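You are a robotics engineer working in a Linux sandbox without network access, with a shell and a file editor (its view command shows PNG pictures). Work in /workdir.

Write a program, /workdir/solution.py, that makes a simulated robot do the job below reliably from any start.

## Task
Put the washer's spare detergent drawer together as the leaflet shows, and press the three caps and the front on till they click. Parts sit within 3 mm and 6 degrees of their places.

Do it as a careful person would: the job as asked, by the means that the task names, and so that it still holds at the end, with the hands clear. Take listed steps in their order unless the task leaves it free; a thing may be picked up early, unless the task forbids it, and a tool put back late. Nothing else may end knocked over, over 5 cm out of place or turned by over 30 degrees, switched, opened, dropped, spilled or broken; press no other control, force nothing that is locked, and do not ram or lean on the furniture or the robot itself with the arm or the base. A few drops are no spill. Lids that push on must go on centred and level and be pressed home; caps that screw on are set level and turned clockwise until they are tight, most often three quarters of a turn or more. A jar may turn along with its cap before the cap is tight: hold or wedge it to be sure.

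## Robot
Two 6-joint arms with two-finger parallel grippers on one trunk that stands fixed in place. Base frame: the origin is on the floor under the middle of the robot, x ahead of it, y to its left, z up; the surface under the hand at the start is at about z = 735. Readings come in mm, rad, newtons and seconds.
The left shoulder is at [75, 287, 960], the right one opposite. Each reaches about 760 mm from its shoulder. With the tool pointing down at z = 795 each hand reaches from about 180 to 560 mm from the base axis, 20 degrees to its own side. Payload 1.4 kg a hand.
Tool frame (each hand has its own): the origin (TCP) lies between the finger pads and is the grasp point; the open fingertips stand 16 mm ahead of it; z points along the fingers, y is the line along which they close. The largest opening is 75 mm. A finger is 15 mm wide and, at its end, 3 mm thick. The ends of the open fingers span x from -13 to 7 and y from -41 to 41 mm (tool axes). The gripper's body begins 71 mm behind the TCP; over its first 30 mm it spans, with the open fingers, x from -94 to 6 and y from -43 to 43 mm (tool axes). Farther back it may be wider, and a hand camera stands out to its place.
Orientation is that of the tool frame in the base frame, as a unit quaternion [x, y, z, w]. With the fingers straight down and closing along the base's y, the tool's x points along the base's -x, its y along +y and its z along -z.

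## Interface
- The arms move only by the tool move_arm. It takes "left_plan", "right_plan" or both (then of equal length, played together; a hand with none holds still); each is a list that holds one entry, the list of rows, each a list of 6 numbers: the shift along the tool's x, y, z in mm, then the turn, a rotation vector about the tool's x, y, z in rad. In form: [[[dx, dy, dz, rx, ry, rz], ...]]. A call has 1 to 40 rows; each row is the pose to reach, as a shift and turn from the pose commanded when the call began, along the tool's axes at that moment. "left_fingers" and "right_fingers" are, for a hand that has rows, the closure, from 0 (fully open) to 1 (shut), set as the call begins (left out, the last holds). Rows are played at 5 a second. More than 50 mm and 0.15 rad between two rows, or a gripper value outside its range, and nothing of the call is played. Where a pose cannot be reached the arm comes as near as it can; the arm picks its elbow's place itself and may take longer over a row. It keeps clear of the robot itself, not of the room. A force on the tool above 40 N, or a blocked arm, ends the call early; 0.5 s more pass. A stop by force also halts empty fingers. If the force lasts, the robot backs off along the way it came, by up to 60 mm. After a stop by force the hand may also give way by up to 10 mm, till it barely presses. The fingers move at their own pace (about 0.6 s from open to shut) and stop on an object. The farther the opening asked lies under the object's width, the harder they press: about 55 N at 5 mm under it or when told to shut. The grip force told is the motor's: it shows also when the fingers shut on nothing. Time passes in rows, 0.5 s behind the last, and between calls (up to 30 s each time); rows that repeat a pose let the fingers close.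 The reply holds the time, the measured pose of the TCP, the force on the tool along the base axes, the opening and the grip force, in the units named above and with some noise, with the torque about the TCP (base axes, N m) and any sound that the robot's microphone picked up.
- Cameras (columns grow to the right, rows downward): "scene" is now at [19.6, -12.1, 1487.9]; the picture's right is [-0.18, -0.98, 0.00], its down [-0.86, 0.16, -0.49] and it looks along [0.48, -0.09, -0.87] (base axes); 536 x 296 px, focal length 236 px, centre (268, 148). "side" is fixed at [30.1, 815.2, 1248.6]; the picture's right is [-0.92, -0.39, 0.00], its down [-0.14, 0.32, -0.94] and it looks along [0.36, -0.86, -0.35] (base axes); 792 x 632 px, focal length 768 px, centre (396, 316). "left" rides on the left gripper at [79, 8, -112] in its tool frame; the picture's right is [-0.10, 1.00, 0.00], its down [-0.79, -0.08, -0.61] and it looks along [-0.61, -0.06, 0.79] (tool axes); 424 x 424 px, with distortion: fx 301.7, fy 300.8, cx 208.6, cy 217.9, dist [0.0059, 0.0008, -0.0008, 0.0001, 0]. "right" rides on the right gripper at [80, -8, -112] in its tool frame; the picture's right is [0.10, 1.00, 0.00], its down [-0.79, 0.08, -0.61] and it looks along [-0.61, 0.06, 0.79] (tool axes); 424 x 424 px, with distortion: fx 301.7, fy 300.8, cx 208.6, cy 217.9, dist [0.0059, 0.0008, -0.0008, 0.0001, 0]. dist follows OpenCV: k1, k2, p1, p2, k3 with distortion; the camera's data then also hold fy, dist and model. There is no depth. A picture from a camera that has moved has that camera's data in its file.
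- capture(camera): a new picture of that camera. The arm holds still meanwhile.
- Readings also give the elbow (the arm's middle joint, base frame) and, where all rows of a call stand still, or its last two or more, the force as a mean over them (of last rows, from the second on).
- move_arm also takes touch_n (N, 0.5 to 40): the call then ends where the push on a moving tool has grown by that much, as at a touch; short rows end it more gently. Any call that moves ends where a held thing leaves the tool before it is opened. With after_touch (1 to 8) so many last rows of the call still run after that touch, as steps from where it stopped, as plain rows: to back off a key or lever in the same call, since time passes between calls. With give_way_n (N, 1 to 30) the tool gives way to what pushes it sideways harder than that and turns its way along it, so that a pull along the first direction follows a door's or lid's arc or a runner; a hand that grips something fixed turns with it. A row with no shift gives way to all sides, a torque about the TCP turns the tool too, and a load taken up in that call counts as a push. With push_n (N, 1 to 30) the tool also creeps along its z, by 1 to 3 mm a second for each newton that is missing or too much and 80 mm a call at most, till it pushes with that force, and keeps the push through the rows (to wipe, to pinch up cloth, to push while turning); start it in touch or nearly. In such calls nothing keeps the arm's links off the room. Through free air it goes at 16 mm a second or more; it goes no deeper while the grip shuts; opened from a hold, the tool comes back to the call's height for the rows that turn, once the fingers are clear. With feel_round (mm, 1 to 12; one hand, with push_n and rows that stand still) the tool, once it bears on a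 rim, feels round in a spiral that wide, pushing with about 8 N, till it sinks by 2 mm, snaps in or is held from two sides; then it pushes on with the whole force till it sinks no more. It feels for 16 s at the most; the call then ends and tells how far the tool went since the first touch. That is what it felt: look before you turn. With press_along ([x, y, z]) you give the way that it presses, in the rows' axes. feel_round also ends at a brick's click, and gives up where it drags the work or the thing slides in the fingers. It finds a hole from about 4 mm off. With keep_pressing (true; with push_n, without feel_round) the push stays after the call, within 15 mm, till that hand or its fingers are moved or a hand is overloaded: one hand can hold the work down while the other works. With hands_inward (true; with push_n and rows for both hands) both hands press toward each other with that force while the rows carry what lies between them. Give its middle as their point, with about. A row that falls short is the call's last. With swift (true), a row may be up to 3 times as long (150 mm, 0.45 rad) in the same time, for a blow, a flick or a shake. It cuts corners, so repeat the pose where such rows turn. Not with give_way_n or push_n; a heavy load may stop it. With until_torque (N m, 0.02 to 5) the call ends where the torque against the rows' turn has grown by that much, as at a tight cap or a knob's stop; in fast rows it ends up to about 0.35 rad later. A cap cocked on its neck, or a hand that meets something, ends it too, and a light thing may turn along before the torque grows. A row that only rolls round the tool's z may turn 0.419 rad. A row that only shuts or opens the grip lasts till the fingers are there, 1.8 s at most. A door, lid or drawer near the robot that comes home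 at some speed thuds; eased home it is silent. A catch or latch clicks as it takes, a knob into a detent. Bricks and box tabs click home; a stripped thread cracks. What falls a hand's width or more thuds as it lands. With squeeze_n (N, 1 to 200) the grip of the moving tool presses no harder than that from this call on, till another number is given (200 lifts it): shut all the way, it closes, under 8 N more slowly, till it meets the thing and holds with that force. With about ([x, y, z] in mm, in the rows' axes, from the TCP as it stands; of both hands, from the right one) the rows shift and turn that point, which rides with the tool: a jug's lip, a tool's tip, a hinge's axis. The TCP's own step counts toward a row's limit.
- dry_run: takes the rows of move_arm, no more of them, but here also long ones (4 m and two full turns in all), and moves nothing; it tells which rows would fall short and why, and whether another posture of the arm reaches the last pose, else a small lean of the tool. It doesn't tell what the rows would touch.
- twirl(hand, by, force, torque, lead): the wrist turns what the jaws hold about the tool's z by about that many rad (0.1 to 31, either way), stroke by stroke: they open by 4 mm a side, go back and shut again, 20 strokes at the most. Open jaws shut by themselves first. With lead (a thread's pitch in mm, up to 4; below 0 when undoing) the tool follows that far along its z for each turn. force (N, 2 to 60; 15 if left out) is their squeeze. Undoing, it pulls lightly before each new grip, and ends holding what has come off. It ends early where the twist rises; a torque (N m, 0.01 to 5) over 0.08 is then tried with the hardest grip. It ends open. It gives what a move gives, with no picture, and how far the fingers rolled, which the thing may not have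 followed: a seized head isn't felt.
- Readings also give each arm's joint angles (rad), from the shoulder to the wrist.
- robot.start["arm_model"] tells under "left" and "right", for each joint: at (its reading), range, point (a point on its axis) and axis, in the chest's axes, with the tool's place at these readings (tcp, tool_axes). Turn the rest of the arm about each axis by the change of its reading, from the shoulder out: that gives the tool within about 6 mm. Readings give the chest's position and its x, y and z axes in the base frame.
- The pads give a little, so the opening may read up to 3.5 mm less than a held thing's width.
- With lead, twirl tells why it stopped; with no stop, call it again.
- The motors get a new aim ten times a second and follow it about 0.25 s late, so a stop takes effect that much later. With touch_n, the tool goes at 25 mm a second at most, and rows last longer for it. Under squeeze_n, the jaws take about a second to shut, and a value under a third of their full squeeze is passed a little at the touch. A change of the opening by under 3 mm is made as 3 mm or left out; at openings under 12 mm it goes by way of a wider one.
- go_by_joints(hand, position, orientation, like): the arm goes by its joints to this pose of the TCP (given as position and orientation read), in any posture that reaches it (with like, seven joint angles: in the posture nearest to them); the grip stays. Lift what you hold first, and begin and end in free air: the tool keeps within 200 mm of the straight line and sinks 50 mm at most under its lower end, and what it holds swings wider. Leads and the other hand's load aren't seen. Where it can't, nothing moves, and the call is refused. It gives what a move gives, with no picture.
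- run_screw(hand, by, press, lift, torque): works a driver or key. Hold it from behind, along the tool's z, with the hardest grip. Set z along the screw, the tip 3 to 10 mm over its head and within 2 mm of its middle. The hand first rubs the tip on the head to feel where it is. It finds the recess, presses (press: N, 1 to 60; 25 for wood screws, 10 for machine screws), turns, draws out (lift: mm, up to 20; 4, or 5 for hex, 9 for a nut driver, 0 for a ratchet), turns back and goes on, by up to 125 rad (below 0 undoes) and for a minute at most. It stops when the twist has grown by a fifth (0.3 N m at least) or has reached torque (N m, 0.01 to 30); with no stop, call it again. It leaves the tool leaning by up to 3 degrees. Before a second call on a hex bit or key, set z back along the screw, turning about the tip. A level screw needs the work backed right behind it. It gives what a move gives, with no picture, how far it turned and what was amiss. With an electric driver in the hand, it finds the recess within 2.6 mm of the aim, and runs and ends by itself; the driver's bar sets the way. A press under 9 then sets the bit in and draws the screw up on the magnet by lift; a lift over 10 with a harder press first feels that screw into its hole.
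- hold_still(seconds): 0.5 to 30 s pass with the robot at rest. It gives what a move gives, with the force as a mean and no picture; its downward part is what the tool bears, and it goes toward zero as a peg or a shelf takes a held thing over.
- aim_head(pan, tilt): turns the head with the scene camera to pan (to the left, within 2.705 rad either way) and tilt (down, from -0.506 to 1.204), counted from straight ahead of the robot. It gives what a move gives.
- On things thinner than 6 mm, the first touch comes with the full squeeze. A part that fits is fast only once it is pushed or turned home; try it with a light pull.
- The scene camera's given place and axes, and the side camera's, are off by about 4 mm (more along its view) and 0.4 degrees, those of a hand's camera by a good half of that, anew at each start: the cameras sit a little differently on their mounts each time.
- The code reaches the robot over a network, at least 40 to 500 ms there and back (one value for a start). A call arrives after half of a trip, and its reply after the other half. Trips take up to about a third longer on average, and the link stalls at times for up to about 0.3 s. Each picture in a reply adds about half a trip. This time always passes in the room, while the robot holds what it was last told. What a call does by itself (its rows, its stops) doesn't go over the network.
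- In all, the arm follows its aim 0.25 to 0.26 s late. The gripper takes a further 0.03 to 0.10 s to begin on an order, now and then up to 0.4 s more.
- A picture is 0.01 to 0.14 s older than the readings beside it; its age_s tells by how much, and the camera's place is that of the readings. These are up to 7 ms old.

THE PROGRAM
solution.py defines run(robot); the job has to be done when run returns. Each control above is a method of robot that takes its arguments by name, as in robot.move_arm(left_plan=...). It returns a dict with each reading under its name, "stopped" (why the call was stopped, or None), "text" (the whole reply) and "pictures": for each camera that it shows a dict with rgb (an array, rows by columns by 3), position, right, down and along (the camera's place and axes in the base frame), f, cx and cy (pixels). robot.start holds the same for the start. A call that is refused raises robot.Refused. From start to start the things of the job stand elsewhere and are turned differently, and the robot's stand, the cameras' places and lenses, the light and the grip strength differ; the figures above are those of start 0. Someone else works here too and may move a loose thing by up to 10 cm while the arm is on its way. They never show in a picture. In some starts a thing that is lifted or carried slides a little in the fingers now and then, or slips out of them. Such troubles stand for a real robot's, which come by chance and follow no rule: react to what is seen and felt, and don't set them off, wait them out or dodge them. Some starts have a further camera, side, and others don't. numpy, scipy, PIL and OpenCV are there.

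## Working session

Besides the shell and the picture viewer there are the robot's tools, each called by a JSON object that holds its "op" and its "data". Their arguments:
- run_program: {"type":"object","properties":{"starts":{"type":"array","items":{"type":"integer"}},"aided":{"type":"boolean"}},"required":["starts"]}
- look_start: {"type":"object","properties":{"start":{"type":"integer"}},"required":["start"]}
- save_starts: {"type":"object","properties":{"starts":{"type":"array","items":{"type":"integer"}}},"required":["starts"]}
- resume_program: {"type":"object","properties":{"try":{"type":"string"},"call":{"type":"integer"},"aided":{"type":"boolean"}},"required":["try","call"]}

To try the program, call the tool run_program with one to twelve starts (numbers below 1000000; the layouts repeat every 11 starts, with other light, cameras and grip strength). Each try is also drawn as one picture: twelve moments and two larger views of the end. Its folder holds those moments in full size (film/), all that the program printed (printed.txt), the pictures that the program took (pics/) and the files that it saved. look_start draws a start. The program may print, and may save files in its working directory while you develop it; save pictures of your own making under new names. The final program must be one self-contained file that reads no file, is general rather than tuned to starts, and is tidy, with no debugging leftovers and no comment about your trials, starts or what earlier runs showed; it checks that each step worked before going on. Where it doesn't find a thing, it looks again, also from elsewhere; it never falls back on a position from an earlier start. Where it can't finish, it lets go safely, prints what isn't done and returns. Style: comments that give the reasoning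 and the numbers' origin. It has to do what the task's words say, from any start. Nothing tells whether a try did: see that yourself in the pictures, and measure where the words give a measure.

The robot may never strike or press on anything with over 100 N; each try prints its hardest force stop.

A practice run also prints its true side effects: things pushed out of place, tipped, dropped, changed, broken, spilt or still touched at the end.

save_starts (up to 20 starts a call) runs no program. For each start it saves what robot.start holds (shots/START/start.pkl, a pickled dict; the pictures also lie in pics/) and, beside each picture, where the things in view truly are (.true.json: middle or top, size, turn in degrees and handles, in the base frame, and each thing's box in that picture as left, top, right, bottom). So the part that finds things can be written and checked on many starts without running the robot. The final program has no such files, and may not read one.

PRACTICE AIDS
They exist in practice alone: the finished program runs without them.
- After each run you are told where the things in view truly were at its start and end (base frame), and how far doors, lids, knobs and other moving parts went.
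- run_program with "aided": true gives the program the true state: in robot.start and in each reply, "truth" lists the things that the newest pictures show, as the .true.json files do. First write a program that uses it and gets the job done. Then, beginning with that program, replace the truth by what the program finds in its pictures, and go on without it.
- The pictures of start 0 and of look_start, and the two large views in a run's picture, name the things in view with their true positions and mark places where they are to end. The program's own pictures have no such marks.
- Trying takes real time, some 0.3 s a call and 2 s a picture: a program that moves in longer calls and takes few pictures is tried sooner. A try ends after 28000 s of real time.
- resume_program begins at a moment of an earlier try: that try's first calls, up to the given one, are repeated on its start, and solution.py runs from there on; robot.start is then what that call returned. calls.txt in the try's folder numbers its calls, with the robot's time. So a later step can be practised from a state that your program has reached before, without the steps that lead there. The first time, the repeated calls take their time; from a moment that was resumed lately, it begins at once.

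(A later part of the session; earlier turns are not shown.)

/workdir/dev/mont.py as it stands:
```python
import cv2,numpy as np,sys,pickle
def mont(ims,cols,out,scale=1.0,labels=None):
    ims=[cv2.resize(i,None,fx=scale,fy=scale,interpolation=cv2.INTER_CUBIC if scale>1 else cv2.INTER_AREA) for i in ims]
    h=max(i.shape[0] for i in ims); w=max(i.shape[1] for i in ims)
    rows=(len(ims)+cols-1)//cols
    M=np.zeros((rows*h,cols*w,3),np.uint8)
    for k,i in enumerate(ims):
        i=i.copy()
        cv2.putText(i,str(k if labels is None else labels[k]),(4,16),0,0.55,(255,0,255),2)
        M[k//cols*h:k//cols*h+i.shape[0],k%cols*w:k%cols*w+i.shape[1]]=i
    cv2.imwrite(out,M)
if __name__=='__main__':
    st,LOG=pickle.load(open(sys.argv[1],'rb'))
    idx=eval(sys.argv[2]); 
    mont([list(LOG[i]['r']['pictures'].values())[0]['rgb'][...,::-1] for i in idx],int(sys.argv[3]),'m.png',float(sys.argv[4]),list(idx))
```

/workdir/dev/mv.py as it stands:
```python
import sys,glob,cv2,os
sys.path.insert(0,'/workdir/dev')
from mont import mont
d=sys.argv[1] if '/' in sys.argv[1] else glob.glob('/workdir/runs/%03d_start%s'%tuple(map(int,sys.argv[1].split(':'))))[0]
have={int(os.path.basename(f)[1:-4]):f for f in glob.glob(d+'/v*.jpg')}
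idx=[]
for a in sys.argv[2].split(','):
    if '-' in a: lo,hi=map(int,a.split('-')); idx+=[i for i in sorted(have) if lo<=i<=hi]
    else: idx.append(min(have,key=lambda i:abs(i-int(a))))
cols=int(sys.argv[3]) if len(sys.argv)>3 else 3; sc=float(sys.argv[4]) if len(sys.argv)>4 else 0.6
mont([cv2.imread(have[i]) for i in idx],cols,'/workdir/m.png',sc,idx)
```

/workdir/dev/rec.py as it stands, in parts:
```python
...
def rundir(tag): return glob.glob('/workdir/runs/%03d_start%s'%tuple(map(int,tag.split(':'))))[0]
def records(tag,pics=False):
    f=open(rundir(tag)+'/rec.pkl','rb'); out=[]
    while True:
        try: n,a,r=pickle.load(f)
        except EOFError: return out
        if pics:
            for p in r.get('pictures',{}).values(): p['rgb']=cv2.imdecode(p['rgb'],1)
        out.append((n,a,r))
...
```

```bash
cd /workdir && ls runs | sed 's/_.*//' | sort | uniq -c; grep -H -E "left the tool|slipped" runs/*/log.txt | grep -v TEXT | cut -c1-140; for s in 17 18 19 20 21; do echo "== $s"; grep -E "DROPPED|PART|hop |TROUBLE|BLOCKED|Error" runs/015_start$s/log.txt | cut -c1-120 | head -70; done
```

```text
      1 002
      1 003
      1 004
      1 005
      3 006
      1 007
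     12 008
      2 009
      2 010
     11 011
      4 012
      4 013
     11 015
runs/011_start10/log.txt: 54  132 TROUBLE the right arm halted: stopped in row 6 (right hand): the held thing left the tool; the commanded p
runs/011_start6/log.txt:129  290 TROUBLE the right arm halted: stopped in row 8 (right hand): the held thing left the tool; the commanded po
runs/012_start4/log.txt:695 1380 TROUBLE the left arm halted: stopped in row 23 (left hand): the held thing left the tool; the commanded pos
runs/015_start15/log.txt: 25   71 TROUBLE the left arm halted: stopped in row 7 (left hand): the held thing left the tool; the commanded pos
runs/015_start17/log.txt:232  540 TROUBLE the left arm halted: stopped in row 28 (left hand): the held thing left the tool; the commanded po
runs/015_start17/log.txt:511 1166 TROUBLE the right arm halted: stopped in row 6 (right hand): the held thing left the tool; the commanded p
runs/015_start18/log.txt:829 2297 TROUBLE the right arm halted: stopped in row 16 (right hand): the held thing left the tool; the commanded 
runs/015_start20/log.txt:133  326 TROUBLE the left arm halted: stopped in row 9 (left hand): the held thing left the tool; the commanded pos
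runs/015_start20/log.txt:154  385 TROUBLE the right arm halted: stopped in row 7 (right hand): the held thing left the tool; the commanded p
runs/015_start20/log.txt:199  513 TROUBLE the left arm halted: stopped in row 9 (left hand): the held thing left the tool; the commanded pos
runs/015_start20/log.txt:426 1062 TROUBLE the right arm halted: stopped in row 6 (right hand): the held thing left the tool; the commanded p
== 17
 16   48   hop shell right 5.5 3 lean 30 last True [290.   0. 735.]
 28   77 DROPPED shell [524.5, 23.8, 835.5] width 0.0
 29   78 TROUBLE the right arm halted: forced drop
 39  116   hop shell right 4.4 3 lean 30 last True [290.   0. 735.]
 60  163 PART first divider
 62  170   hop first divider right 1.0 2.7 lean 0 last True [312. -60. 738.]
 93  240 PART second divider
 95  247   hop second divider right 1.0 2.7 lean 0 last True [326.  22. 738.]
111  276 DROPPED second divider [311.5, 21.4, 839.2] width 0.0
112  277 TROUBLE the right arm halted: forced drop
126  326 PART second divider
126  326 BLOCKED the second divider can't be gripped
128  329 PART second divider
128  329 BLOCKED the second divider can't be gripped
130  332 PART second divider
130  332 BLOCKED the second divider can't be gripped
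132  335 PART blue insert
134  342   hop blue insert left 1.7 56 lean 1 last True [272.  72. 739.]
191  446 PART yellow insert
193  453   hop yellow insert left 1.7 56 lean 2 last True [260.   0. 738.]
202  473 DROPPED yellow insert [546.2, 358.3, 833.5] width 0.0
203  474 TROUBLE the left arm halted: forced drop
210  488 PART green insert
212  498   hop green insert left 20.8 56 lean 20 last False [ 460. -100.  744.]
228  529 DROPPED green insert [435.1, -117.4, 791.4] width 55.4
229  530 TROUBLE the left arm halted: forced drop
232  540 TROUBLE the left arm halted: stopped in row 28 (left hand): the held thing left the tool; the commanded pose is
242  566 PART yellow insert
242  566   hop yellow insert left 1.7 56 lean 1 last True [260.   0. 738.]
295  665 PART green insert
295  665   hop green insert left 23.0 56 lean 29 last False [320. 420. 735.]
314  705   hop green insert left 7.3 56 lean 0 last True [247. -72. 738.]
332  752 TROUBLE the left arm halted: out of reach
346  786 PART green insert
346  786   hop green insert left 6.4 56 lean 0 last True [248. -73. 739.]
366  827 TROUBLE the left arm halted: out of reach
380  862 PART blue cap
382  871   hop blue cap left 23.4 23.6 lean 40 last False [420. 260. 744.]
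394  894 DROPPED blue cap [502.3, 264.2, 813.5] width 0.0
395  895 TROUBLE the left arm halted: forced drop
402  912 PART yellow cap
404  921   hop yellow cap right 23.9 23.6 lean 41 last False [460.  40. 744.]
416  950 DROPPED yellow cap [434.5, -26.8, 889.2] width 0.2
417  951 TROUBLE the right arm halted: forced drop
424  966 PART blue cap
424  966   hop blue cap left 22.7 23.6 lean 39 last False [420. 260. 744.]
442 1012   hop blue cap left 1.6 23.6 lean 0 last True [275.  74. 757.]
481 1097 PART yellow cap
481 1097   hop yellow cap right 41.9 23.6 lean 4 last False [450. -62. 753.]
498 1138   hop yellow cap right 22.8 23.6 lean 40 last False [460.  40. 744.]
511 1166 TROUBLE the right arm halted: stopped in row 6 (right hand): the held thing left the tool; the commanded pose i
518 1182 PART yellow cap
518 1182   hop yellow cap left 21.7 23.6 lean 39 last False [420. 260. 744.]
537 1227   hop yellow cap left 1.6 23.6 lean 0 last True [262.  -1. 757.]
587 1345 PART front
589 1352   hop front right 2.9 26.6 lean 1 last True [316. 124. 738.]
601 1376 DROPPED front [418.4, -185.0, 899.6] width 0.0
602 1377 TROUBLE the right arm halted: forced drop
611 1417 PART front
611 1417   hop front right 2.9 26.6 lean 1 last True [316. 124. 738.]
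== 18
 16   48   hop shell left 1.5 3 lean 0 last True [320.   0. 735.]
 37   96 PART second divider
 39  103   hop second divider right 1.6 2.7 lean 0 last True [294. -34. 738.]
 53  132 DROPPED second divider [283.4, -23.4, 832.8] width 0.0
 54  132 TROUBLE the right arm halted: forced drop
 61  152 PART first divider
 63  161   hop first divider right 3.8 2.7 lean 0 last True [280.  49. 738.]
 75  184 DROPPED first divider [267.8, 57.4, 852.5] width 0.0
 76  185 TROUBLE the right arm halted: forced drop
 83  205 PART first divider
117  372   hop first divider left 7.4 2.7 lean 54 last True [280.  50. 738.]
157  546   hop first divider left 22.9 2.7 lean 56 last True [280.  50. 738.]
178  626   hop first divider right 6.2 2.7 lean 45 last True [280.  50. 738.]
184  657   hop first divider left 13.6 2.7 lean 52 last True [280.  50. 738.]
186  667   hop first divider left 21.0 2.7 lean 49 last True [280.  50. 738.]
190  672 TROUBLE the first divider doesn't keep still
193  680 PART second divider
211  745 BLOCKED the second divider can't be gripped
214  759 PART first divider
230  816 BLOCKED the first divider can't be gripped
233  831 PART second divider
287 1072 TROUBLE the second divider is not to be seen
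290 1078 PART first divider
306 1133 BLOCKED the first divider can't be gripped
306 1133   hop shell left 1.5 3 lean 0 last True [300.   0. 735.]
327 1178 PART second divider
329 1190 BLOCKED the second divider can't be gripped
331 1199   hop front right 1.5 26.6 lean 16 last True [ 376. -320.  735.]
353 1267 PART yellow insert
355 1277   hop yellow insert left 1.5 56 lean 2 last True [324.  17. 738.]
367 1300 DROPPED yellow insert [475.3, 293.8, 869.9] width 0.0
368 1301 TROUBLE the left arm halted: forced drop
375 1315 PART green insert
377 1326   hop green insert left 18.5 2.8 lean 30 last False [340. 460. 735.]
391 1355 DROPPED green insert [372.3, 447.7, 819.6] width 0.0
392 1356 TROUBLE the left arm halted: forced drop
399 1369 PART blue insert
401 1379   hop blue insert left 18.7 2.8 lean 31 last False [500. 120. 744.]
413 1400 DROPPED blue insert [631.9, 430.4, 823.5] width 0.0
414 1401 TROUBLE the left arm halted: forced drop
421 1414 PART yellow insert
421 1414   hop yellow insert left 1.6 56 lean 0 last True [324.  17. 738.]
476 1513 PART green insert
476 1513   hop green insert left 1.6 56 lean 0 last True [301.  96. 739.]
526 1602 PART blue insert
526 1602   hop blue insert left 18.5 2.8 lean 30 last False [360. 440. 735.]
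544 1641   hop blue insert left 1.6 56 lean 0 last True [356. -40. 739.]
601 1744 PART yellow cap
603 1758   hop yellow cap right 12.1 23.6 lean 13 last True [330.  31. 757.]
650 1862 PART blue cap
652 1877   hop blue cap left 43.1 23.6 lean 7 last False [490.  38. 753.]
666 1907 DROPPED blue cap [466.7, -6.0, 783.2] width 0.0
667 1908 TROUBLE the left arm halted: forced drop
674 1925 PART green cap
676 1941   hop green cap right 22.1 23.6 lean 39 last False [ 260. -360.  735.]
693 1974 DROPPED green cap [259.5, -347.4, 778.4] width 22.6
694 1975 TROUBLE the right arm halted: forced drop
707 2010 PART green cap
707 2010   hop green cap right 1.6 23.6 lean 0 last True [302. 102. 757.]
754 2120 PART blue cap
754 2120   hop blue cap right 23.2 23.6 lean 38 last False [ 260. -360.  735.]
772 2164   hop blue cap right 1.6 23.6 lean 0 last True [357. -37. 756.]
818 2269 PART front
818 2269   hop front right 1.6 26.6 lean 0 last True [ 349. -102.  737.]
829 2297 TROUBLE the right arm halted: stopped in row 16 (right hand): the held thing left the tool; the commanded pose 
836 2319 PART front
836 2319 BLOCKED the front can't be gripped
838 2323 PART front
838 2323 BLOCKED the front can't be gripped
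840 2327 PART front
== 19
 16   48   hop shell right 8.1 3 lean 45 last True [300.   0. 735.]
 40  111   hop shell left 1.5 3 lean 0 last True [300.   0. 735.]
 62  153 PART first divider
 64  160   hop first divider right 1.5 2.7 lean 0 last True [322. -58. 738.]
 79  188 DROPPED first divider [308.8, -54.3, 830.7] width 0.0
 80  189 TROUBLE the right arm halted: forced drop
106  293 PART second divider
108  300   hop second divider right 1.6 2.7 lean 0 last True [335.  25. 738.]
120  324 DROPPED second divider [320.1, 28.1, 851.3] width 0.0
121  324 TROUBLE the right arm halted: forced drop
152  458 PART first divider
179  566 BLOCKED the first divider can't be gripped
182  580   hop front right 1.2 26.6 lean 12 last True [ 363. -422.  735.]
194  609 DROPPED front [377.4, -396.8, 842.4] width 0.0
195  609 TROUBLE the right arm halted: forced drop
202  622 PART second divider
221  722 BLOCKED the second divider can't be gripped
221  722   hop shell left 1.5 3 lean 0 last True [300. -20. 735.]
243  775 PART first divider
247  786 BLOCKED the first divider can't be gripped
247  786   hop front right 2.1 26.6 lean 5 last True [ 336. -280.  735.]
268  834 PART second divider
294  964 BLOCKED the second divider can't be gripped
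344 1183 TROUBLE the first divider can't be gripped
347 1189 PART first divider
347 1189 BLOCKED the first divider can't be gripped
349 1193 PART second divider
364 1267 BLOCKED the second divider can't be gripped
367 1279 PART yellow insert
369 1286   hop yellow insert left 1.1 56 lean 1 last True [270. -25. 739.]
379 1306 DROPPED yellow insert [324.4, 376.1, 821.9] width 0.0
380 1306 TROUBLE the left arm halted: forced drop
387 1319 PART green insert
389 1326   hop green insert left 1.2 56 lean 1 last True [ 270. -100.  738.]
404 1354 DROPPED green insert [262.1, -106.3, 834.5] width 55.2
405 1355 TROUBLE the left arm halted: forced drop
409 1367 PART green insert
414 1385 TROUBLE the green insert or its seat is not to be seen
427 1415 PART blue insert
429 1420   hop blue insert left 6.3 56 lean 10 last True [270.  50. 739.]
487 1518 PART yellow insert
487 1518   hop yellow insert left 1.6 56 lean 0 last True [268. -24. 739.]
535 1605 PART green insert
535 1605   hop green insert left 1.5 56 lean 0 last True [271. -96. 738.]
589 1703 PART yellow cap
591 1714   hop yellow cap right 10.0 23.6 lean 16 last True [272. -19. 757.]
600 1733 TROUBLE the yellow cap doesn't lie in the fingers as it should
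604 1741 DROPPED yellow cap [563.6, -234.5, 882.5] width 0.0
605 1742 TROUBLE the right arm halted: forced drop
612 1756 PART blue cap
614 1771   hop blue cap left 45.4 41.8 lean 16 last False [398. 390. 744.]
630 1799 DROPPED blue cap [378.8, 377.0, 764.0] width 41.4
631 1800 TROUBLE the left arm halted: forced drop
644 1833 PART yellow cap
644 1833   hop yellow cap right 22.8 23.6 lean 39 last False [ 340. -460.  735.]
665 1886   hop yellow cap right 0.9 23.6 lean 1 last True [272. -19. 757.]
709 1978 PART blue cap
709 1978   hop blue cap left 43.2 41.8 lean 4 last False [398. 390. 744.]
728 2028   hop blue cap left 23.3 23.6 lean 41 last False [380. 380. 735.]
736 2045 TROUBLE the blue cap doesn't lie in the fingers as it should
750 2076 PART green cap
753 2094   hop green cap right 43.6 23.6 lean 4 last False [510. -78. 753.]
771 2134   hop green cap left 22.8 23.6 lean 41 last False [480. 240. 744.]
790 2178   hop green cap left 1.5 23.6 lean 0 last True [272. -94. 757.]
836 2284 PART blue cap
836 2284   hop blue cap left 1.6 23.6 lean 0 last True [272.  57. 757.]
875 2368 PART front
875 2368   hop front right 4.0 26.6 lean 0 last True [302. 114. 738.]
== 20
 16   51   hop shell left 4.7 3 lean 30 last True [320. -40. 735.]
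 38  107 PART first divider
 40  114   hop first divider right 1.6 2.7 lean 0 last True [292.  12. 738.]
 52  140 DROPPED first divider [286.7, 13.1, 860.2] width 0.0
 53  141 TROUBLE the right arm halted: forced drop
 60  157 PART second divider
 62  164   hop second divider right 1.7 2.7 lean 0 last True [291. -72. 738.]
 91  237 PART first divider
122  301 PART yellow insert
124  308   hop yellow insert left 1.7 56 lean 0 last True [352. -39. 738.]
133  326 TROUBLE the left arm halted: stopped in row 9 (left hand): the held thing left the tool; the commanded pose is 
140  339 PART green insert
142  347   hop green insert right 55.6 70.4 lean 42 last False [ 309. -380.  763.]
154  385 TROUBLE the right arm halted: stopped in row 7 (right hand): the held thing left the tool; the commanded pose i
161  406 PART blue insert
163  417   hop blue insert right 2.6 56 lean 1 last True [ 353. -114.  738.]
177  452 DROPPED blue insert [357.5, -115.5, 830.6] width 0.0
178  453 TROUBLE the right arm halted: forced drop
185  482 PART yellow insert
185  482   hop yellow insert left 3.9 56 lean 1 last True [365. -40. 738.]
195  506 DROPPED yellow insert [339.5, 412.4, 778.4] width 55.4
196  506 TROUBLE the left arm halted: forced drop
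199  513 TROUBLE the left arm halted: stopped in row 9 (left hand): the held thing left the tool; the commanded pose is 
206  527 PART blue insert
206  527   hop blue insert right 50.6 70.4 lean 4 last False [ 360. -443.  763.]
212  545   hop blue insert left 38.3 56 lean 41 last False [500. 123. 779.]
231  605   hop blue insert right 20.2 56 lean 45 last False [ 320. -360.  735.]
237  634   hop blue insert left 28.1 56 lean 45 last False [360. 280. 735.]
255  675   hop blue insert left 9.7 56 lean 15 last True [ 371. -115.  738.]
314  798 PART green insert
314  798   hop green insert left 26.6 2.8 lean 44 last False [360. 260. 735.]
332  842   hop green insert left 4.0 56 lean 0 last True [357.  40. 738.]
385  950 PART yellow insert
385  950   hop yellow insert left 49.4 70.4 lean 1 last False [360. 463. 763.]
394  975 TROUBLE the yellow insert isn't rightly between the fingers
397  982 PART yellow insert
399  990   hop yellow insert left 49.4 70.4 lean 1 last False [371. 420. 763.]
408 1012 TROUBLE the yellow insert isn't rightly between the fingers
411 1019 PART green cap
413 1033   hop green cap right 21.0 23.6 lean 38 last False [ 360. -420.  735.]
426 1062 TROUBLE the right arm halted: stopped in row 6 (right hand): the held thing left the tool; the commanded pose i
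433 1079 PART blue cap
435 1091   hop blue cap left 23.0 23.6 lean 40 last False [380. 260. 735.]
453 1131   hop blue cap left 3.0 23.6 lean 0 last True [ 369. -106.  756.]
495 1236 PART green cap
495 1236   hop green cap right 1.7 23.6 lean 1 last True [358.  45. 756.]
539 1333 PART front
541 1342   hop front right 42.6 52.7 lean 45 last False [ 376. -441.  807.]
560 1389   hop front right 22.2 26.6 lean 45 last False [ 297. -458.  735.]
579 1434   hop front right 1.7 26.6 lean 0 last True [ 345. -164.  737.]
== 21
 16   50   hop shell left 5.9 3 lean 30 last True [320.   0. 735.]
 38  102 PART first divider
 40  109   hop first divider right 1.5 2.7 lean 0 last True [289.  55. 738.]
 52  132 DROPPED first divider [444.9, -185.4, 872.5] width 0.0
 53  133 TROUBLE the right arm halted: forced drop
 60  153 PART second divider
 62  159   hop second divider right 1.5 2.7 lean 1 last True [289. -28. 738.]
 91  228 PART first divider
 91  228 BLOCKED the first divider can't be gripped
 93  232 PART first divider
 93  232 BLOCKED the first divider can't be gripped
 95  235 PART first divider
 95  235 BLOCKED the first divider can't be gripped
 97  238 PART green insert
 99  246   hop green insert left 1.6 56 lean 1 last True [349.  80. 738.]
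103  255   hop green insert left 9.7 56 lean 15 last True [349.  80. 738.]
118  288 DROPPED green insert [336.6, 87.9, 832.9] width 0.0
119  289 TROUBLE the left arm halted: forced drop
126  309 PART yellow insert
128  317   hop yellow insert left 9.1 56 lean 15 last True [349.   5. 738.]
184  418 PART blue insert
186  428   hop blue insert left 22.0 2.8 lean 45 last False [380. 380. 735.]
205  466   hop blue insert left 1.6 56 lean 0 last True [348. -69. 738.]
257  561 PART green insert
257  561   hop green insert left 17.2 2.8 lean 11 last False [380. 380. 735.]
275  602   hop green insert left 1.5 56 lean 0 last True [348.  82. 739.]
333  704 PART yellow cap
335  717   hop yellow cap right 4.0 23.6 lean 3 last True [348.  10. 757.]
347  744 DROPPED yellow cap [476.7, -179.6, 868.2] width 0.0
348  745 TROUBLE the right arm halted: forced drop
355  762 PART blue cap
357  776   hop blue cap left 24.5 23.6 lean 42 last False [380. 380. 735.]
371  807 DROPPED blue cap [370.0, 375.4, 793.3] width 0.0
372  808 TROUBLE the left arm halted: forced drop
379  825 PART green cap
381  838   hop green cap right 28.2 23.6 lean 36 last False [ 360. -420.  735.]
397  872 DROPPED green cap [356.7, -411.7, 778.2] width 22.7
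398  873 TROUBLE the right arm halted: forced drop
411  908 PART green cap
411  908   hop green cap right 1.6 23.6 lean 0 last True [348.  85. 757.]
459 1023 PART blue cap
459 1023   hop blue cap left 41.3 41.8 lean 2 last False [518.  90. 753.]
477 1068   hop blue cap left 22.8 23.6 lean 40 last False [380. 380. 735.]
495 1106   hop blue cap left 1.6 23.6 lean 0 last True [350. -64. 756.]
536 1194 PART yellow cap
536 1194 BLOCKED the yellow cap can't be gripped
538 1202   hop front right 4.0 52.7 lean 15 last True [ 386. -420.  748.]
558 1244 PART yellow cap
558 1244   hop yellow cap right 43.3 41.8 lean 2 last False [ 350. -222.  744.]
575 1283   hop yellow cap right 22.9 23.6 lean 40 last False [ 260. -260.  735.]
593 1323   hop yellow cap right 1.6 23.6 lean 0 last True [348.  10. 757.]
632 1411 PART front
632 1411   hop front right 42.7 52.7 lean 45 last False [ 376. -441.  807.]
650 1452   hop front right 22.2 26.6 lean 45 last False [ 316. -360.  735.]
668 1494   hop front right 2.0 26.6 lean 0 last True [ 319. -120.  737.]
```

```bash
cd /workdir && export OMP_NUM_THREADS=1; grep -l " 29.4 " runs/*/log.txt; python3 - <<'E'
import sys; sys.path.insert(0,'dev')
from rec import *
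from mont import mont
cases=[(11,98),(12,56),(14,93),(15,75),(15,109),(16,57),(17,116),(18,58),(18,80),(19,84),(19,125),(21,57)]
ims=[]
for s,i in cases:
    R=records('15:%d'%s); R=[r for r in R if 'refused' not in r[2]]
    while R[i][0]!='capture': i+=1
    r=R[i][2]
    p=list(r['pictures'].values())[0]
    im=cv2.imdecode(p['rgb'],1)[...,::-1]
    ims.append(np.ascontiguousarray(im[:310]))
    print(s,i,[(t['name'],t['centre'],t.get('yaw'),t.get('tilt')) for t in r['truth'] if 'ivider' in t['name'] or 'drawer' in t['name']])
print(r['truth'][0])
mont(ims,4,'m.png',1.0,['%d:%d'%c for c in cases])
E
```

```text
runs/012_start4/log.txt
runs/015_start11/log.txt
runs/015_start16/log.txt
runs/015_start21/log.txt
11 98 [('detergent drawer shell', [277.0, -5.0, 753.0], 100.0, 0), ('divider', [316.0, -54.0, 767.0], -80.0, 0), ('divider', [302.0, 12.0, 756.0], 178.0, 54), ('drawer front', [511.0, -208.0, 761.0], -69.0, 90), ('washer drawer parts board', [476.0, -38.0, 745.0], -81.0, 0)]
12 56 [('detergent drawer shell', [294.0, -1.0, 753.0], 90.0, 0), ('divider', [324.0, -80.0, 753.0], 21.0, 103), ('divider', [480.0, -473.0, 772.0], -90.0, 0), ('drawer front', [513.0, -350.0, 761.0], -71.0, 90), ('washer drawer parts board', [545.0, -138.0, 745.0], -90.0, 0)]
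14 93 [('detergent drawer shell', [268.0, 4.0, 753.0], 90.0, 0), ('divider', [298.0, -51.0, 767.0], -90.0, 0), ('divider', [295.0, 26.0, 778.0], -92.0, 46), ('drawer front', [467.0, -263.0, 770.0], -86.0, 0), ('washer drawer parts board', [484.0, -62.0, 745.0], -86.0, 0)]
15 75 [('detergent drawer shell', [286.0, -3.0, 753.0], -89.0, 0), ('divider', [254.0, 60.0, 753.0], -179.0, 62), ('divider', [414.0, -355.0, 772.0], -91.0, 0), ('drawer front', [452.0, -221.0, 770.0], -91.0, 0), ('washer drawer parts board', [486.0, -21.0, 745.0], -91.0, 0)]
15 109 [('detergent drawer shell', [286.0, -3.0, 753.0], -89.0, 0), ('divider', [254.0, 60.0, 753.0], -179.0, 62), ('divider', [256.0, -16.0, 753.0], 1.0, 62), ('drawer front', [452.0, -221.0, 770.0], -91.0, 0), ('washer drawer parts board', [486.0, -21.0, 745.0], -91.0, 0)]
16 57 [('detergent drawer shell', [321.0, 1.0, 753.0], 100.0, 0), ('divider', [478.0, -25.0, 772.0], -90.0, 0), ('divider', [525.0, -87.0, 754.0], 0.0, 90), ('drawer front', [509.0, 53.0, 761.0], -60.0, 90), ('washer drawer parts board', [543.0, 250.0, 745.0], -90.0, 0)]
17 116 [('detergent drawer shell', [286.0, -7.0, 753.0], 80.0, 0), ('divider', [306.0, -66.0, 767.0], -100.0, 0), ('divider', [320.0, 11.0, 767.0], -100.0, 3), ('drawer front', [478.0, -193.0, 770.0], -89.0, 0), ('washer drawer parts board', [503.0, 8.0, 745.0], -89.0, 0)]
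18 58 [('detergent drawer shell', [316.0, -2.0, 753.0], -81.0, 0), ('divider', [498.0, -124.0, 772.0], -87.0, 0), ('divider', [285.0, -4.0, 745.0], 5.0, 80), ('drawer front', [530.0, -47.0, 770.0], -87.0, 0), ('washer drawer parts board', [550.0, 154.0, 745.0], -87.0, 0)]
18 80 [('detergent drawer shell', [316.0, -2.0, 753.0], -81.0, 0), ('divider', [287.0, 18.0, 762.0], 1.0, 66), ('divider', [285.0, -4.0, 745.0], 5.0, 80), ('drawer front', [530.0, -47.0, 770.0], -87.0, 0), ('washer drawer parts board', [550.0, 154.0, 745.0], -87.0, 0)]
19 84 [('detergent drawer shell', [299.0, -5.0, 753.0], 80.0, 0), ('divider', [323.0, -35.0, 751.0], 158.0, 98), ('divider', [485.0, -289.0, 772.0], -92.0, 0), ('drawer front', [524.0, -155.0, 770.0], -92.0, 0), ('washer drawer parts board', [560.0, 44.0, 745.0], -92.0, 0)]
19 125 [('detergent drawer shell', [299.0, -5.0, 753.0], 80.0, 0), ('divider', [323.0, -36.0, 751.0], 155.0, 99), ('divider', [330.0, 2.0, 757.0], -161.0, 65), ('drawer front', [524.0, -155.0, 770.0], -92.0, 0), ('washer drawer parts board', [560.0, 44.0, 745.0], -92.0, 0)]
21 57 [('detergent drawer shell', [314.0, 4.0, 753.0], -90.0, 0), ('divider', [460.0, -240.0, 757.0], -5.0, 90), ('divider', [466.0, -274.0, 772.0], -93.0, 0), ('drawer front', [498.0, -141.0, 761.0], -75.0, 90), ('washer drawer parts board', [550.0, 57.0, 745.0], -93.0, 0)]
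{'name': 'detergent drawer shell', 'centre': [314.0, 4.0, 753.0], 'size': [240.0, 125.0, 36.0], 'yaw': -90.0, 'tilt': 0, 'foot_top_z': [735.0, 771.0]}
```

View /workdir/m.png

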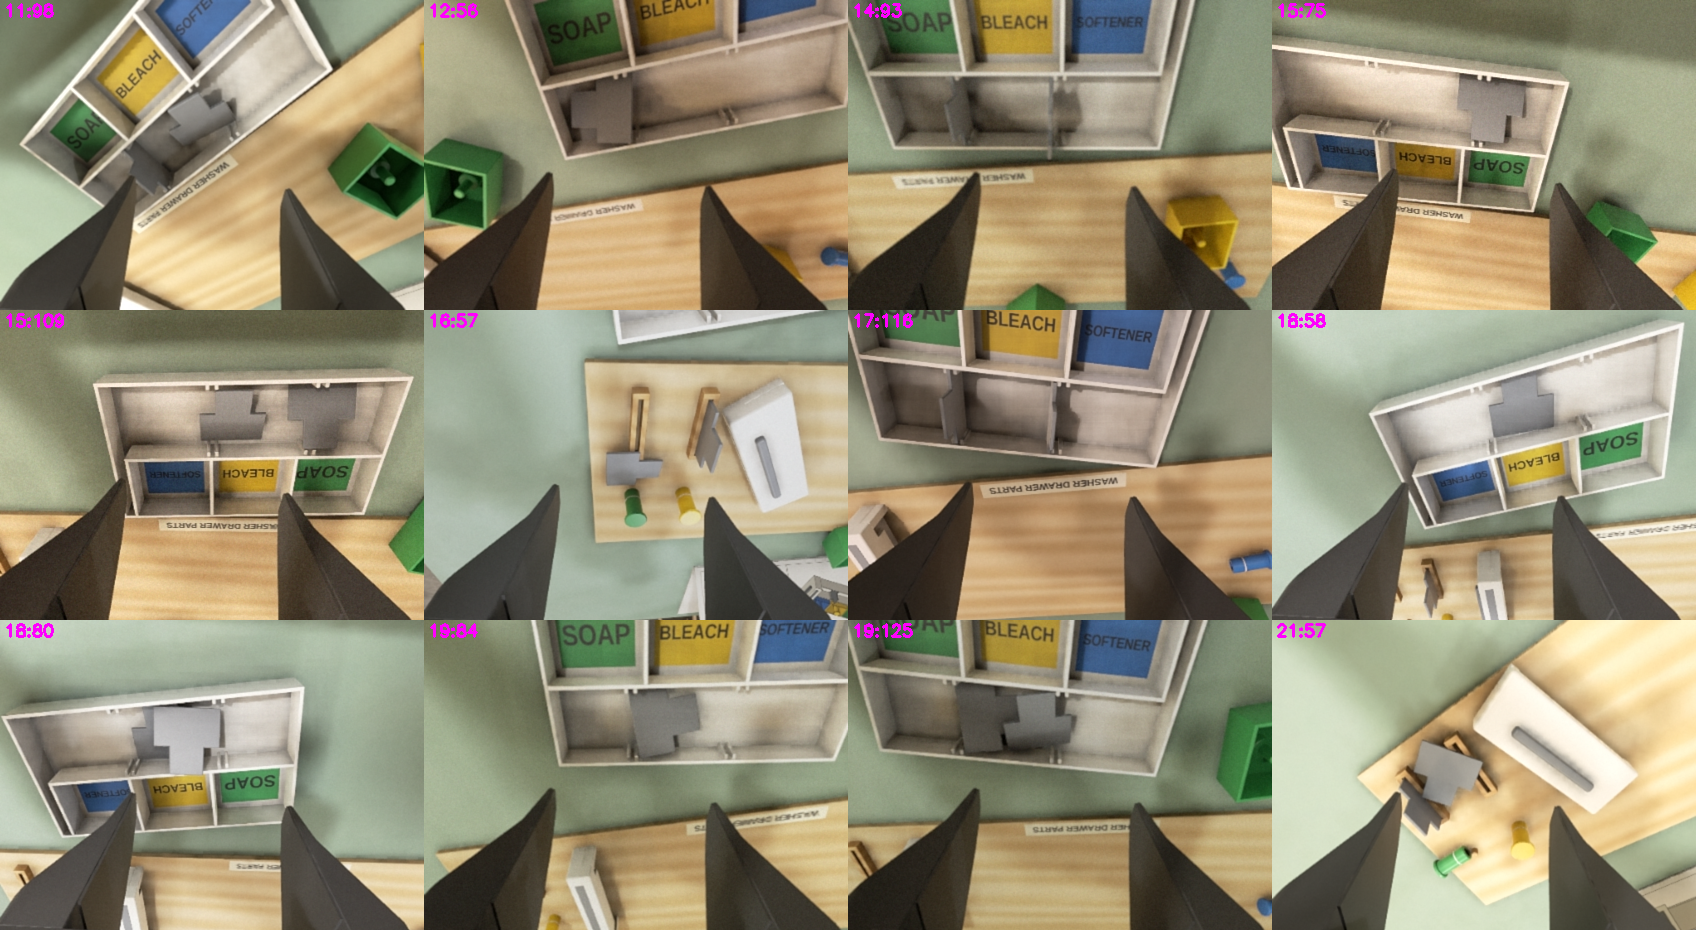

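```bash
cd /workdir && export OMP_NUM_THREADS=1; python3 - <<'E'
import sys; sys.path.insert(0,'dev')
from rec import *
from mont import mont
import os,glob
cases=[(11,143,'yellow'),(11,165,'green'),(12,143,'green'),(12,278,'green'),(17,328,'green'),(18,833,'front'),(19,414,'green'),(19,600,'yellow'),(19,736,'blue'),(20,391,'yellow'),(20,405,'yellow'),(17,700,'front')]
ims=[]
for s,i,w in cases:
    R=records('15:%d'%s); R=[r for r in R if 'refused' not in r[2]]
    have=sorted(int(os.path.basename(f)[1:-4]) for f in glob.glob(rundir('15:%d'%s)+'/v*.jpg'))
    have=[h for h in have if R[h][1].get('camera')!='scene']
    i=min(have,key=lambda h:abs(h-i)); r=R[i][2]
    ims.append(cv2.resize(cv2.imread(rundir('15:%d'%s)+'/v%03d.jpg'%i),None,fx=.56,fy=.56,interpolation=cv2.INTER_AREA))
    print(s,i,[(t['name'],t['centre'],t.get('yaw'),t.get('tilt')) for t in r['truth'] if w in t['name'] and ('cap' in t['name'])==(i in(600,736))])
mont(ims,4,'m.png',1.0,['%d:%d'%c[:2] for c in cases])
E
sed -n '/^31[0-9] /,/^34[0-9] /p' runs/015_start17/log.txt | cut -c1-170 | grep -v follow | head -30; tail -32 runs/015_start17/log.txt | cut -c1-150 | grep -v "follow"
```

```text
11 143 [('yellow insert', [224.0, -19.0, 777.0], 96.0, 34)]
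11 165 [('green insert', [293.0, -24.0, 776.0], 95.0, 101)]
12 143 [('green insert', [263.0, -84.0, 783.0], -89.0, 6)]
12 278 [('green insert', [255.0, -86.0, 776.0], -89.0, 6)]
17 328 [('green insert', [242.0, -76.0, 802.0], 79.0, 7)]
18 833 [('drawer front', [357.0, -157.0, 751.0], -70.0, 76)]
19 413 [('green insert', [277.0, -106.0, 889.0], 92.0, 1)]
19 600 [('yellow siphon cap', [574.0, -231.0, 803.0], -92.0, 0)]
19 736 [('blue siphon cap', [378.0, 377.0, 788.0], -36.0, 85)]
20 389 [('yellow insert', [324.0, 422.0, 763.0], -126.0, 90)]
20 403 [('yellow insert', [356.0, 458.0, 763.0], -128.0, 90)]
17 690 [('drawer front', [313.0, 121.0, 767.0], 80.0, 3)]
310  698    lower 17.0 [ 1.   2.5 14. ]
311  701    lower 14.0 [ 1.   3.3 13.7]
311  701    set down [ 4.4 -1.2 -4.  -0.3 -1.4 -0. ]
314  705   hop green insert left 7.3 56 lean 0 last True [247. -72. 738.]
320  720    approach [ 0.6 -0.2  0.4 -0.1  0.   0. ]
321  723    gripped 55.4 56
326  738    settle [-0.57  1.23 -1.63] [ 0.15 -0.18 -0.17  0.01 -0.24 -0.14] [ 0.12 -0.21 -0.15 -0.14 -0.13 -0.09]
327  741    settle [-0.28  0.39 -2.54] [-0.07 -0.18 -0.29  0.41  0.13  0.1 ] [ 0.07 -0.31 -0.32  0.1  -0.05 -0.03]
328  741    miss [-1.39 -0.4  -3.15] [ 35. -28.   0.]
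329  744    dipped [-3.3  2.8 -3.   0.2  0.5  0.2]
330  750    hooked [ 1.2 -0.9 -7.3  0.7  0.5  0. ]
331  751       TEXT left hand out of reach, approached as far as the arm can: row 1 (row 1: the arm would meet the robot's body; short by 4.0 mm and 0.0 rad)
332  752 TROUBLE the left arm halted: out of reach
338  771       ASTRAY
683 1544    press 36.5 [ 0.6  4.8  7.9 -1.1  0.2 -0.1] [-2.0, -3.9, 35.6] False
686 1548    rests [-0.37  0.34  1.57 -0.89  1.4   0.53] True
689 1555    settle [0.92 0.32 0.25] [ 0.14  0.02  0.06  0.07 -0.16  0.11] [ 0.04 -0.02 -0.11 -0.19 -0.08 -0.06]
690 1555       ASTRAY
691 1560    settle [ 0.44 -0.78  0.65] [-0.01 -0.19  0.45 -0.51  0.24  0.14] [ 0.04 -0.13  0.16 -0.49  0.07  0.03]
693 1562    press 4.0 [ 1.3 -0.2 -3.4  0.1  0.3 -0.2] [2.1, 3.8, 8.1] False
694 1564    press 6.5 [ 1.   0.  -3.3 -0.   0.2 -0.2] [2.7, 4.4, 9.0] False
695 1564    press 9.0 [ 1.1  0.1 -2.7  0.1  0.1 -0.1] [1.5, 4.6, 12.4] False
696 1566    press 11.5 [ 0.7  0.9 -2.2 -0.1  0.1 -0.2] [0.9, 0.5, 12.9] False
697 1566    press 14.0 [ 1.3  0.9 -1.3 -0.2  0.1 -0.1] [-0.2, 0.7, 13.9] False
698 1568    press 16.5 [ 1.1  1.2 -0.6 -0.3  0.1 -0.1] [-2.4, -5.2, 16.2] False
699 1568    press 19.0 [ 1.1  1.2 -0.7 -0.4  0.1 -0.1] [0.5, 2.7, 19.9] False
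700 1570    press 21.5 [ 0.9  1.  -0.6 -0.3  0.1 -0.1] [-0.4, 0.1, 21.7] False
701 1570    press 24.0 [ 1.7  3.1  1.9 -0.8  0.4 -0.1] [-0.4, 0.7, 23.6] False
702 1571    press 24.0 [ 1.7  3.1  1.9 -0.8  0.4 -0.1] [0.6, 0.4, 24.0] False
703 1572    press 26.5 [ 1.4  2.8  2.2 -0.6  0.3 -0.1] [-0.1, -0.8, 26.6] False
704 1573    press 29.0 [ 1.9  3.5  2.9 -0.7  0.3 -0.1] [1.5, 2.9, 29.2] False
705 1574    press 31.5 [ 2.1  4.3  6.6 -1.1  0.4 -0.1] [-1.6, -1.0, 29.1] False
706 1575    press 31.5 [ 2.1  4.3  6.6 -1.1  0.4 -0.1] [-0.1, -0.6, 31.3] False
707 1576    press 34.0 [ 1.5  5.1  7.6 -1.1  0.5 -0.2] [1.8, 3.3, 34.7] False
708 1577    press 36.5 [ 1.6  5.2  7.9 -1.1  0.4 -0.3] [-0.5, -0.9, 35.2] False
711 1582    rests [-0.29  0.3   1.47 -1.13  0.77  0.44] True
712 1591 END cpu 240 real 2011
```

View /workdir/m.png

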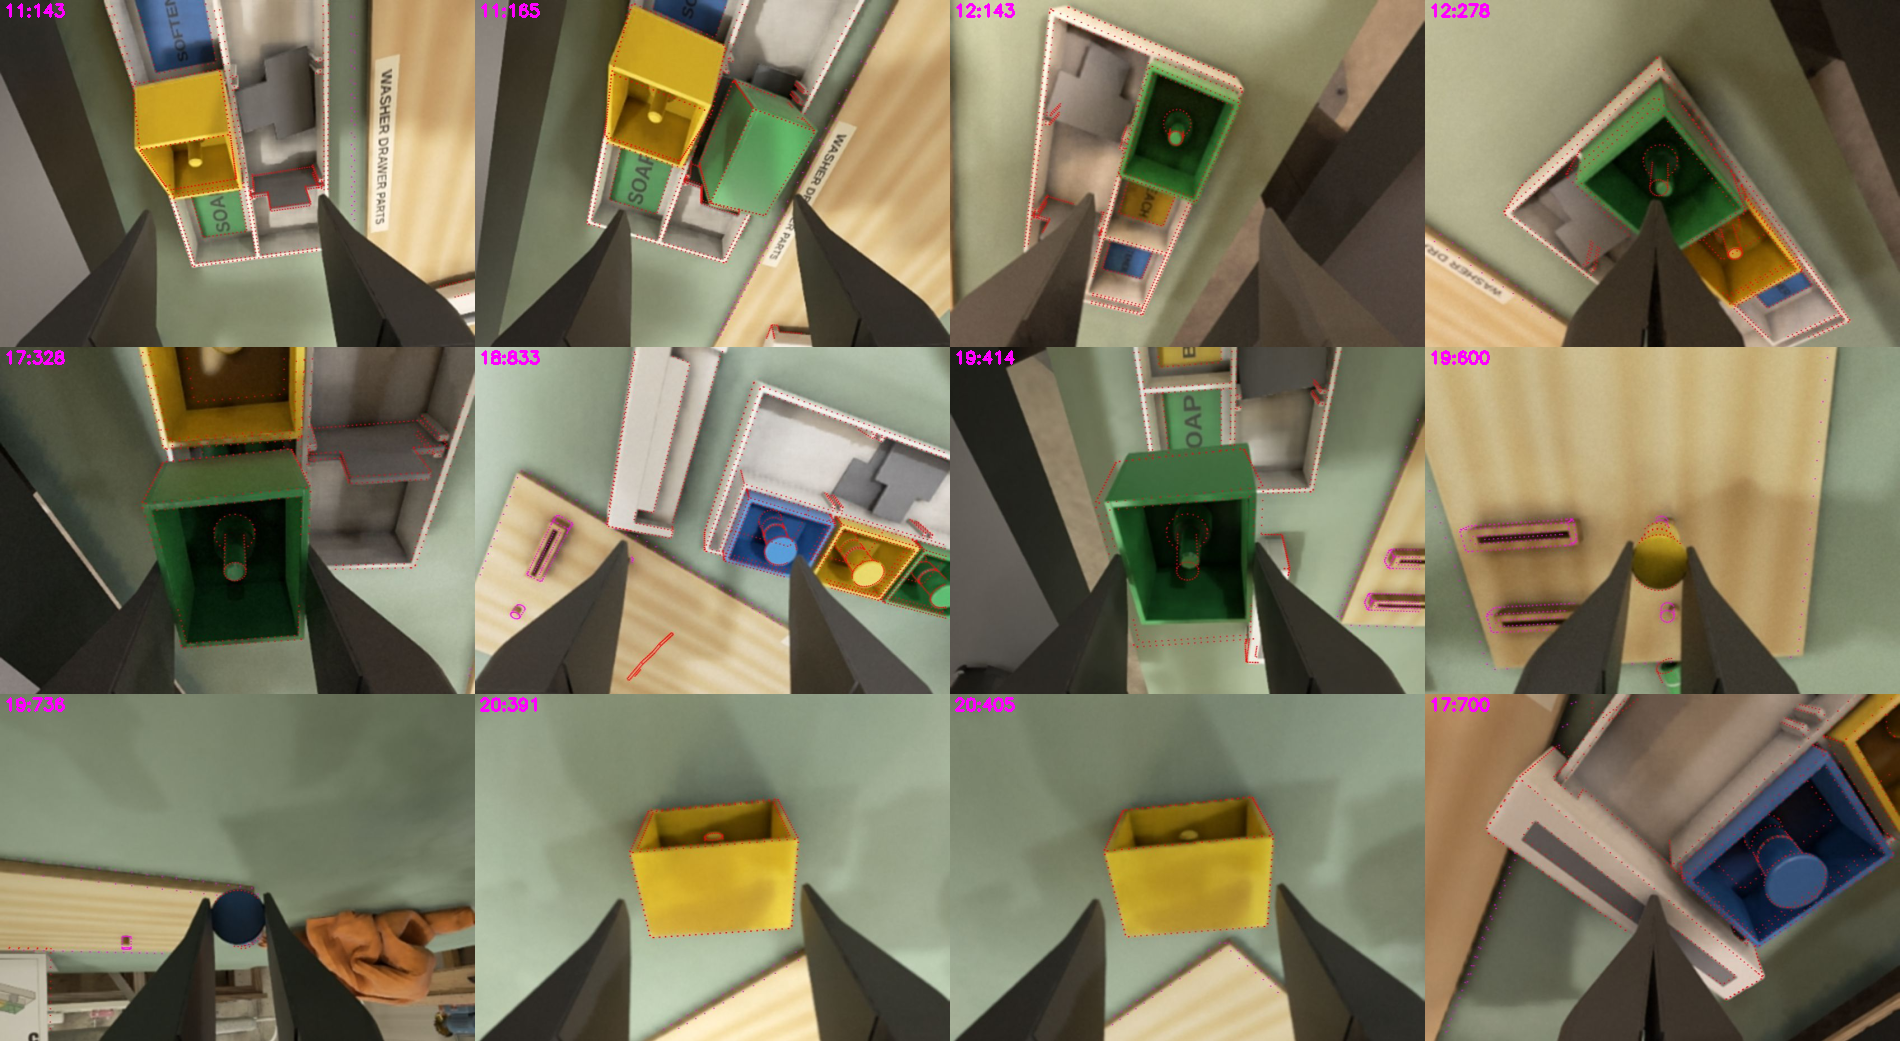

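```bash
cd /workdir && export OMP_NUM_THREADS=1; sed -n '/^611 .*PART/,/^672 /p' runs/015_start17/log.txt | cut -c1-170 | grep -v "follow" | head -60; python3 dev/rec.py 15:17 620-712 front,shell | grep capt; python3 dev/mv.py 15:17 626-665,711 4 0.5
```

```text
611 1417 PART front
611 1417   hop front right 2.9 26.6 lean 1 last True [316. 124. 738.]
613 1424       twins [0.71 0.49 0.4  0.49]
615 1427       twins [0.65 0.41 0.35 0.44]
616 1430    approach [-0.2  0.3 -0.4  0.3  0.2 -0.1]
617 1432    gripped 26.5 26.6
622 1447    settle [ 0.59  0.36 -0.77] [ 0.12 -0.   -0.17  0.3  -0.16  0.14] [-0.18  0.05 -0.31  0.02  0.07 -0.2 ]
623 1447    miss [ 2.05 -1.17 -1.71] [-5. -0. -0.]
624 1452    settle [1.63 0.16 0.34] [ 0.19 -0.2   0.45 -0.2  -0.07 -0.08] [-0.06 -0.07 -0.04 -0.1   0.03 -0.25]
625 1455    settle [-1.51 -1.6  -1.55] [-0.04  0.03 -0.41  0.03 -0.07  0.15] [-0.08 -0.05 -0.28 -0.08 -0.01 -0.16]
626 1455    miss [-0.88 -0.78 -2.19] [-5. -0. -0.]
627 1458    dipped [ 1.6  0.8  8.3  0.  -0.   0. ]
628 1462    hooked [-2.9 -0.2 -8.7 -0.1 -0.2 -0.1]
629 1464    lower 11.9 [ 0.1 -1.8  9.9]
630 1466    lower 9.9 [-0.6 -1.1  9.9]
630 1466    went [-1.2  0.3  2.8 -0.1  0.   0. ]
633 1470    rests [-0.33 -0.12  1.91 -1.64  0.15 -0.04] True
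636 1480    settle [-0.15 -1.41 -1.97] [ 0.07 -0.18 -0.13 -0.04 -0.03  0.07] [-0.05 -0.16 -0.36 -0.1  -0.03 -0.12]
637 1483    settle [0.46 1.12 1.73] [ 0.01  0.1   0.23 -0.04 -0.03 -0.1 ] [-0.04 -0.1  -0.22 -0.13 -0.05 -0.18]
639 1487    settle [1.17 0.46 1.59] [ 0.17  0.34 -0.24  0.25 -0.2   0.17] [ 0.06  0.11 -0.36  0.03 -0.17 -0.08]
641 1490    press 4.0 [ 1.5  0.  -2.8 -0.  -0.1 -0. ] [-0.1, -0.9, 4.8] False
642 1491    press 6.5 [ 0.6  1.  -1.8 -0.2 -0.1 -0.1] [-0.8, -2.0, 4.3] False
643 1492    press 9.0 [ 0.1  0.8 -1.6 -0.2 -0.3 -0.1] [1.2, 1.8, 9.0] False
644 1493    press 11.5 [ 0.1  0.8 -1.6 -0.2 -0.3 -0.1] [-0.2, -0.9, 11.1] False
645 1494    press 14.0 [ 0.6  1.4 -0.3 -0.3 -0.1 -0.1] [-1.0, -2.1, 12.6] False
646 1495    press 16.5 [ 0.   1.3 -0.2 -0.3 -0.3  0. ] [-1.6, -0.5, 16.1] False
647 1496    press 19.0 [-0.8  1.8 -0.2 -0.3 -0.3 -0.1] [-0.3, -0.2, 18.4] False
648 1497    press 21.5 [-0.2  2.6  1.1 -0.6 -0.1 -0.1] [-0.4, -0.6, 21.7] False
649 1498    press 21.5 [-0.2  2.6  1.1 -0.6 -0.1 -0.1] [0.1, 0.2, 22.7] False
650 1499    press 24.0 [ 0.5  2.2  1.7 -0.6 -0.2  0. ] [-1.1, -0.9, 24.2] False
651 1500    press 26.5 [ 1.4  3.5  3.  -0.8 -0.   0. ] [0.0, 3.7, 27.2] False
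652 1501    press 26.5 [ 0.6  4.   3.  -0.8 -0.  -0.1] [-0.6, 0.9, 27.1] False
653 1502    press 29.0 [ 2.4  4.8  8.1 -1.4  0.4 -0.1] [-1.8, -1.6, 28.1] False
654 1503    press 29.0 [ 1.6  5.4  8.1 -1.4  0.4 -0.1] [0.6, 2.4, 30.4] False
655 1504    press 31.5 [ 1.4  5.5  9.  -1.3  0.2 -0.1] [0.0, 0.0, 30.8] False
656 1505    press 34.0 [ 1.7  6.   9.6 -1.4  0.3 -0.1] [-2.4, -2.9, 33.9] False
657 1506    press 36.5 [ 0.8  6.3  9.9 -1.4  0.3 -0.2] [0.1, 1.1, 36.4] False
660 1511    rests [-0.5   0.38  1.63 -1.06  1.25  0.59] True
663 1518    settle [-0.87 -3.95 -0.05] [ 0.01 -0.13  0.08 -0.87  0.3  -0.16] [ 0.07  0.03 -0.31 -0.5   0.01 -0.18]
664 1521    settle [-0.45  2.73 -0.59] [-0.22 -0.13  0.14  0.39  0.07  0.1 ] [-0.07 -0.04 -0.23 -0.26  0.05 -0.12]
666 1525    settle [0.61 0.73 0.6 ] [ 0.05  0.01  0.14  0.05 -0.05 -0.01] [-0.04 -0.03 -0.15 -0.23  0.02 -0.13]
668 1528    press 4.0 [ 0.9 -1.4 -4.2  0.2 -0.   0.1] [2.1, 4.3, 8.2] False
669 1529    press 6.5 [ 0.  -0.4 -3.2  0.  -0.1  0. ] [-0.3, 0.2, 9.9] False
670 1530    press 9.0 [-0.2 -0.8 -3.3  0.1 -0.2 -0. ] [0.9, 5.0, 11.9] False
671 1531    press 11.5 [-0.6 -0.1 -2.9  0.1 -0.2 -0. ] [1.1, 1.5, 13.8] False
672 1532    press 14.0 [ 0.  -0.2 -2.   0.  -0.2  0. ] [0.8, 1.1, 13.0] False
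621 capt r dds [290, -4, 753] y79.0 t0 df [313, 123, 823] y79.0 t4
623 capt r dds [290, -4, 753] y79.0 t0 df [318, 124, 805] y79.0 t2
626 capt r dds [290, -4, 753] y79.0 t0 df [315, 125, 805] y80.0 t2
633 capt r dds [290, -5, 753] y80.0 t0 df [313, 121, 767] y80.0 t3
635 capt r dds [290, -5, 753] y80.0 t0 df [313, 121, 767] y80.0 t3
638 capt r dds [290, -5, 753] y80.0 t0 df [313, 121, 767] y80.0 t3
660 capt r dds [290, -6, 753] y80.0 t0 df [313, 121, 767] y80.0 t3
662 capt r dds [290, -6, 753] y80.0 t0 df [313, 121, 767] y80.0 t3
665 capt r dds [290, -6, 753] y80.0 t0 df [313, 121, 767] y80.0 t3
686 capt r dds [290, -6, 753] y80.0 t0 df [313, 121, 767] y80.0 t3
688 capt r dds [290, -6, 753] y80.0 t0 df [313, 121, 767] y80.0 t3
690 capt r dds [290, -6, 753] y80.0 t0 df [313, 121, 767] y80.0 t3
711 capt r dds [290, -6, 753] y80.0 t0 df [313, 121, 767] y80.0 t3
```

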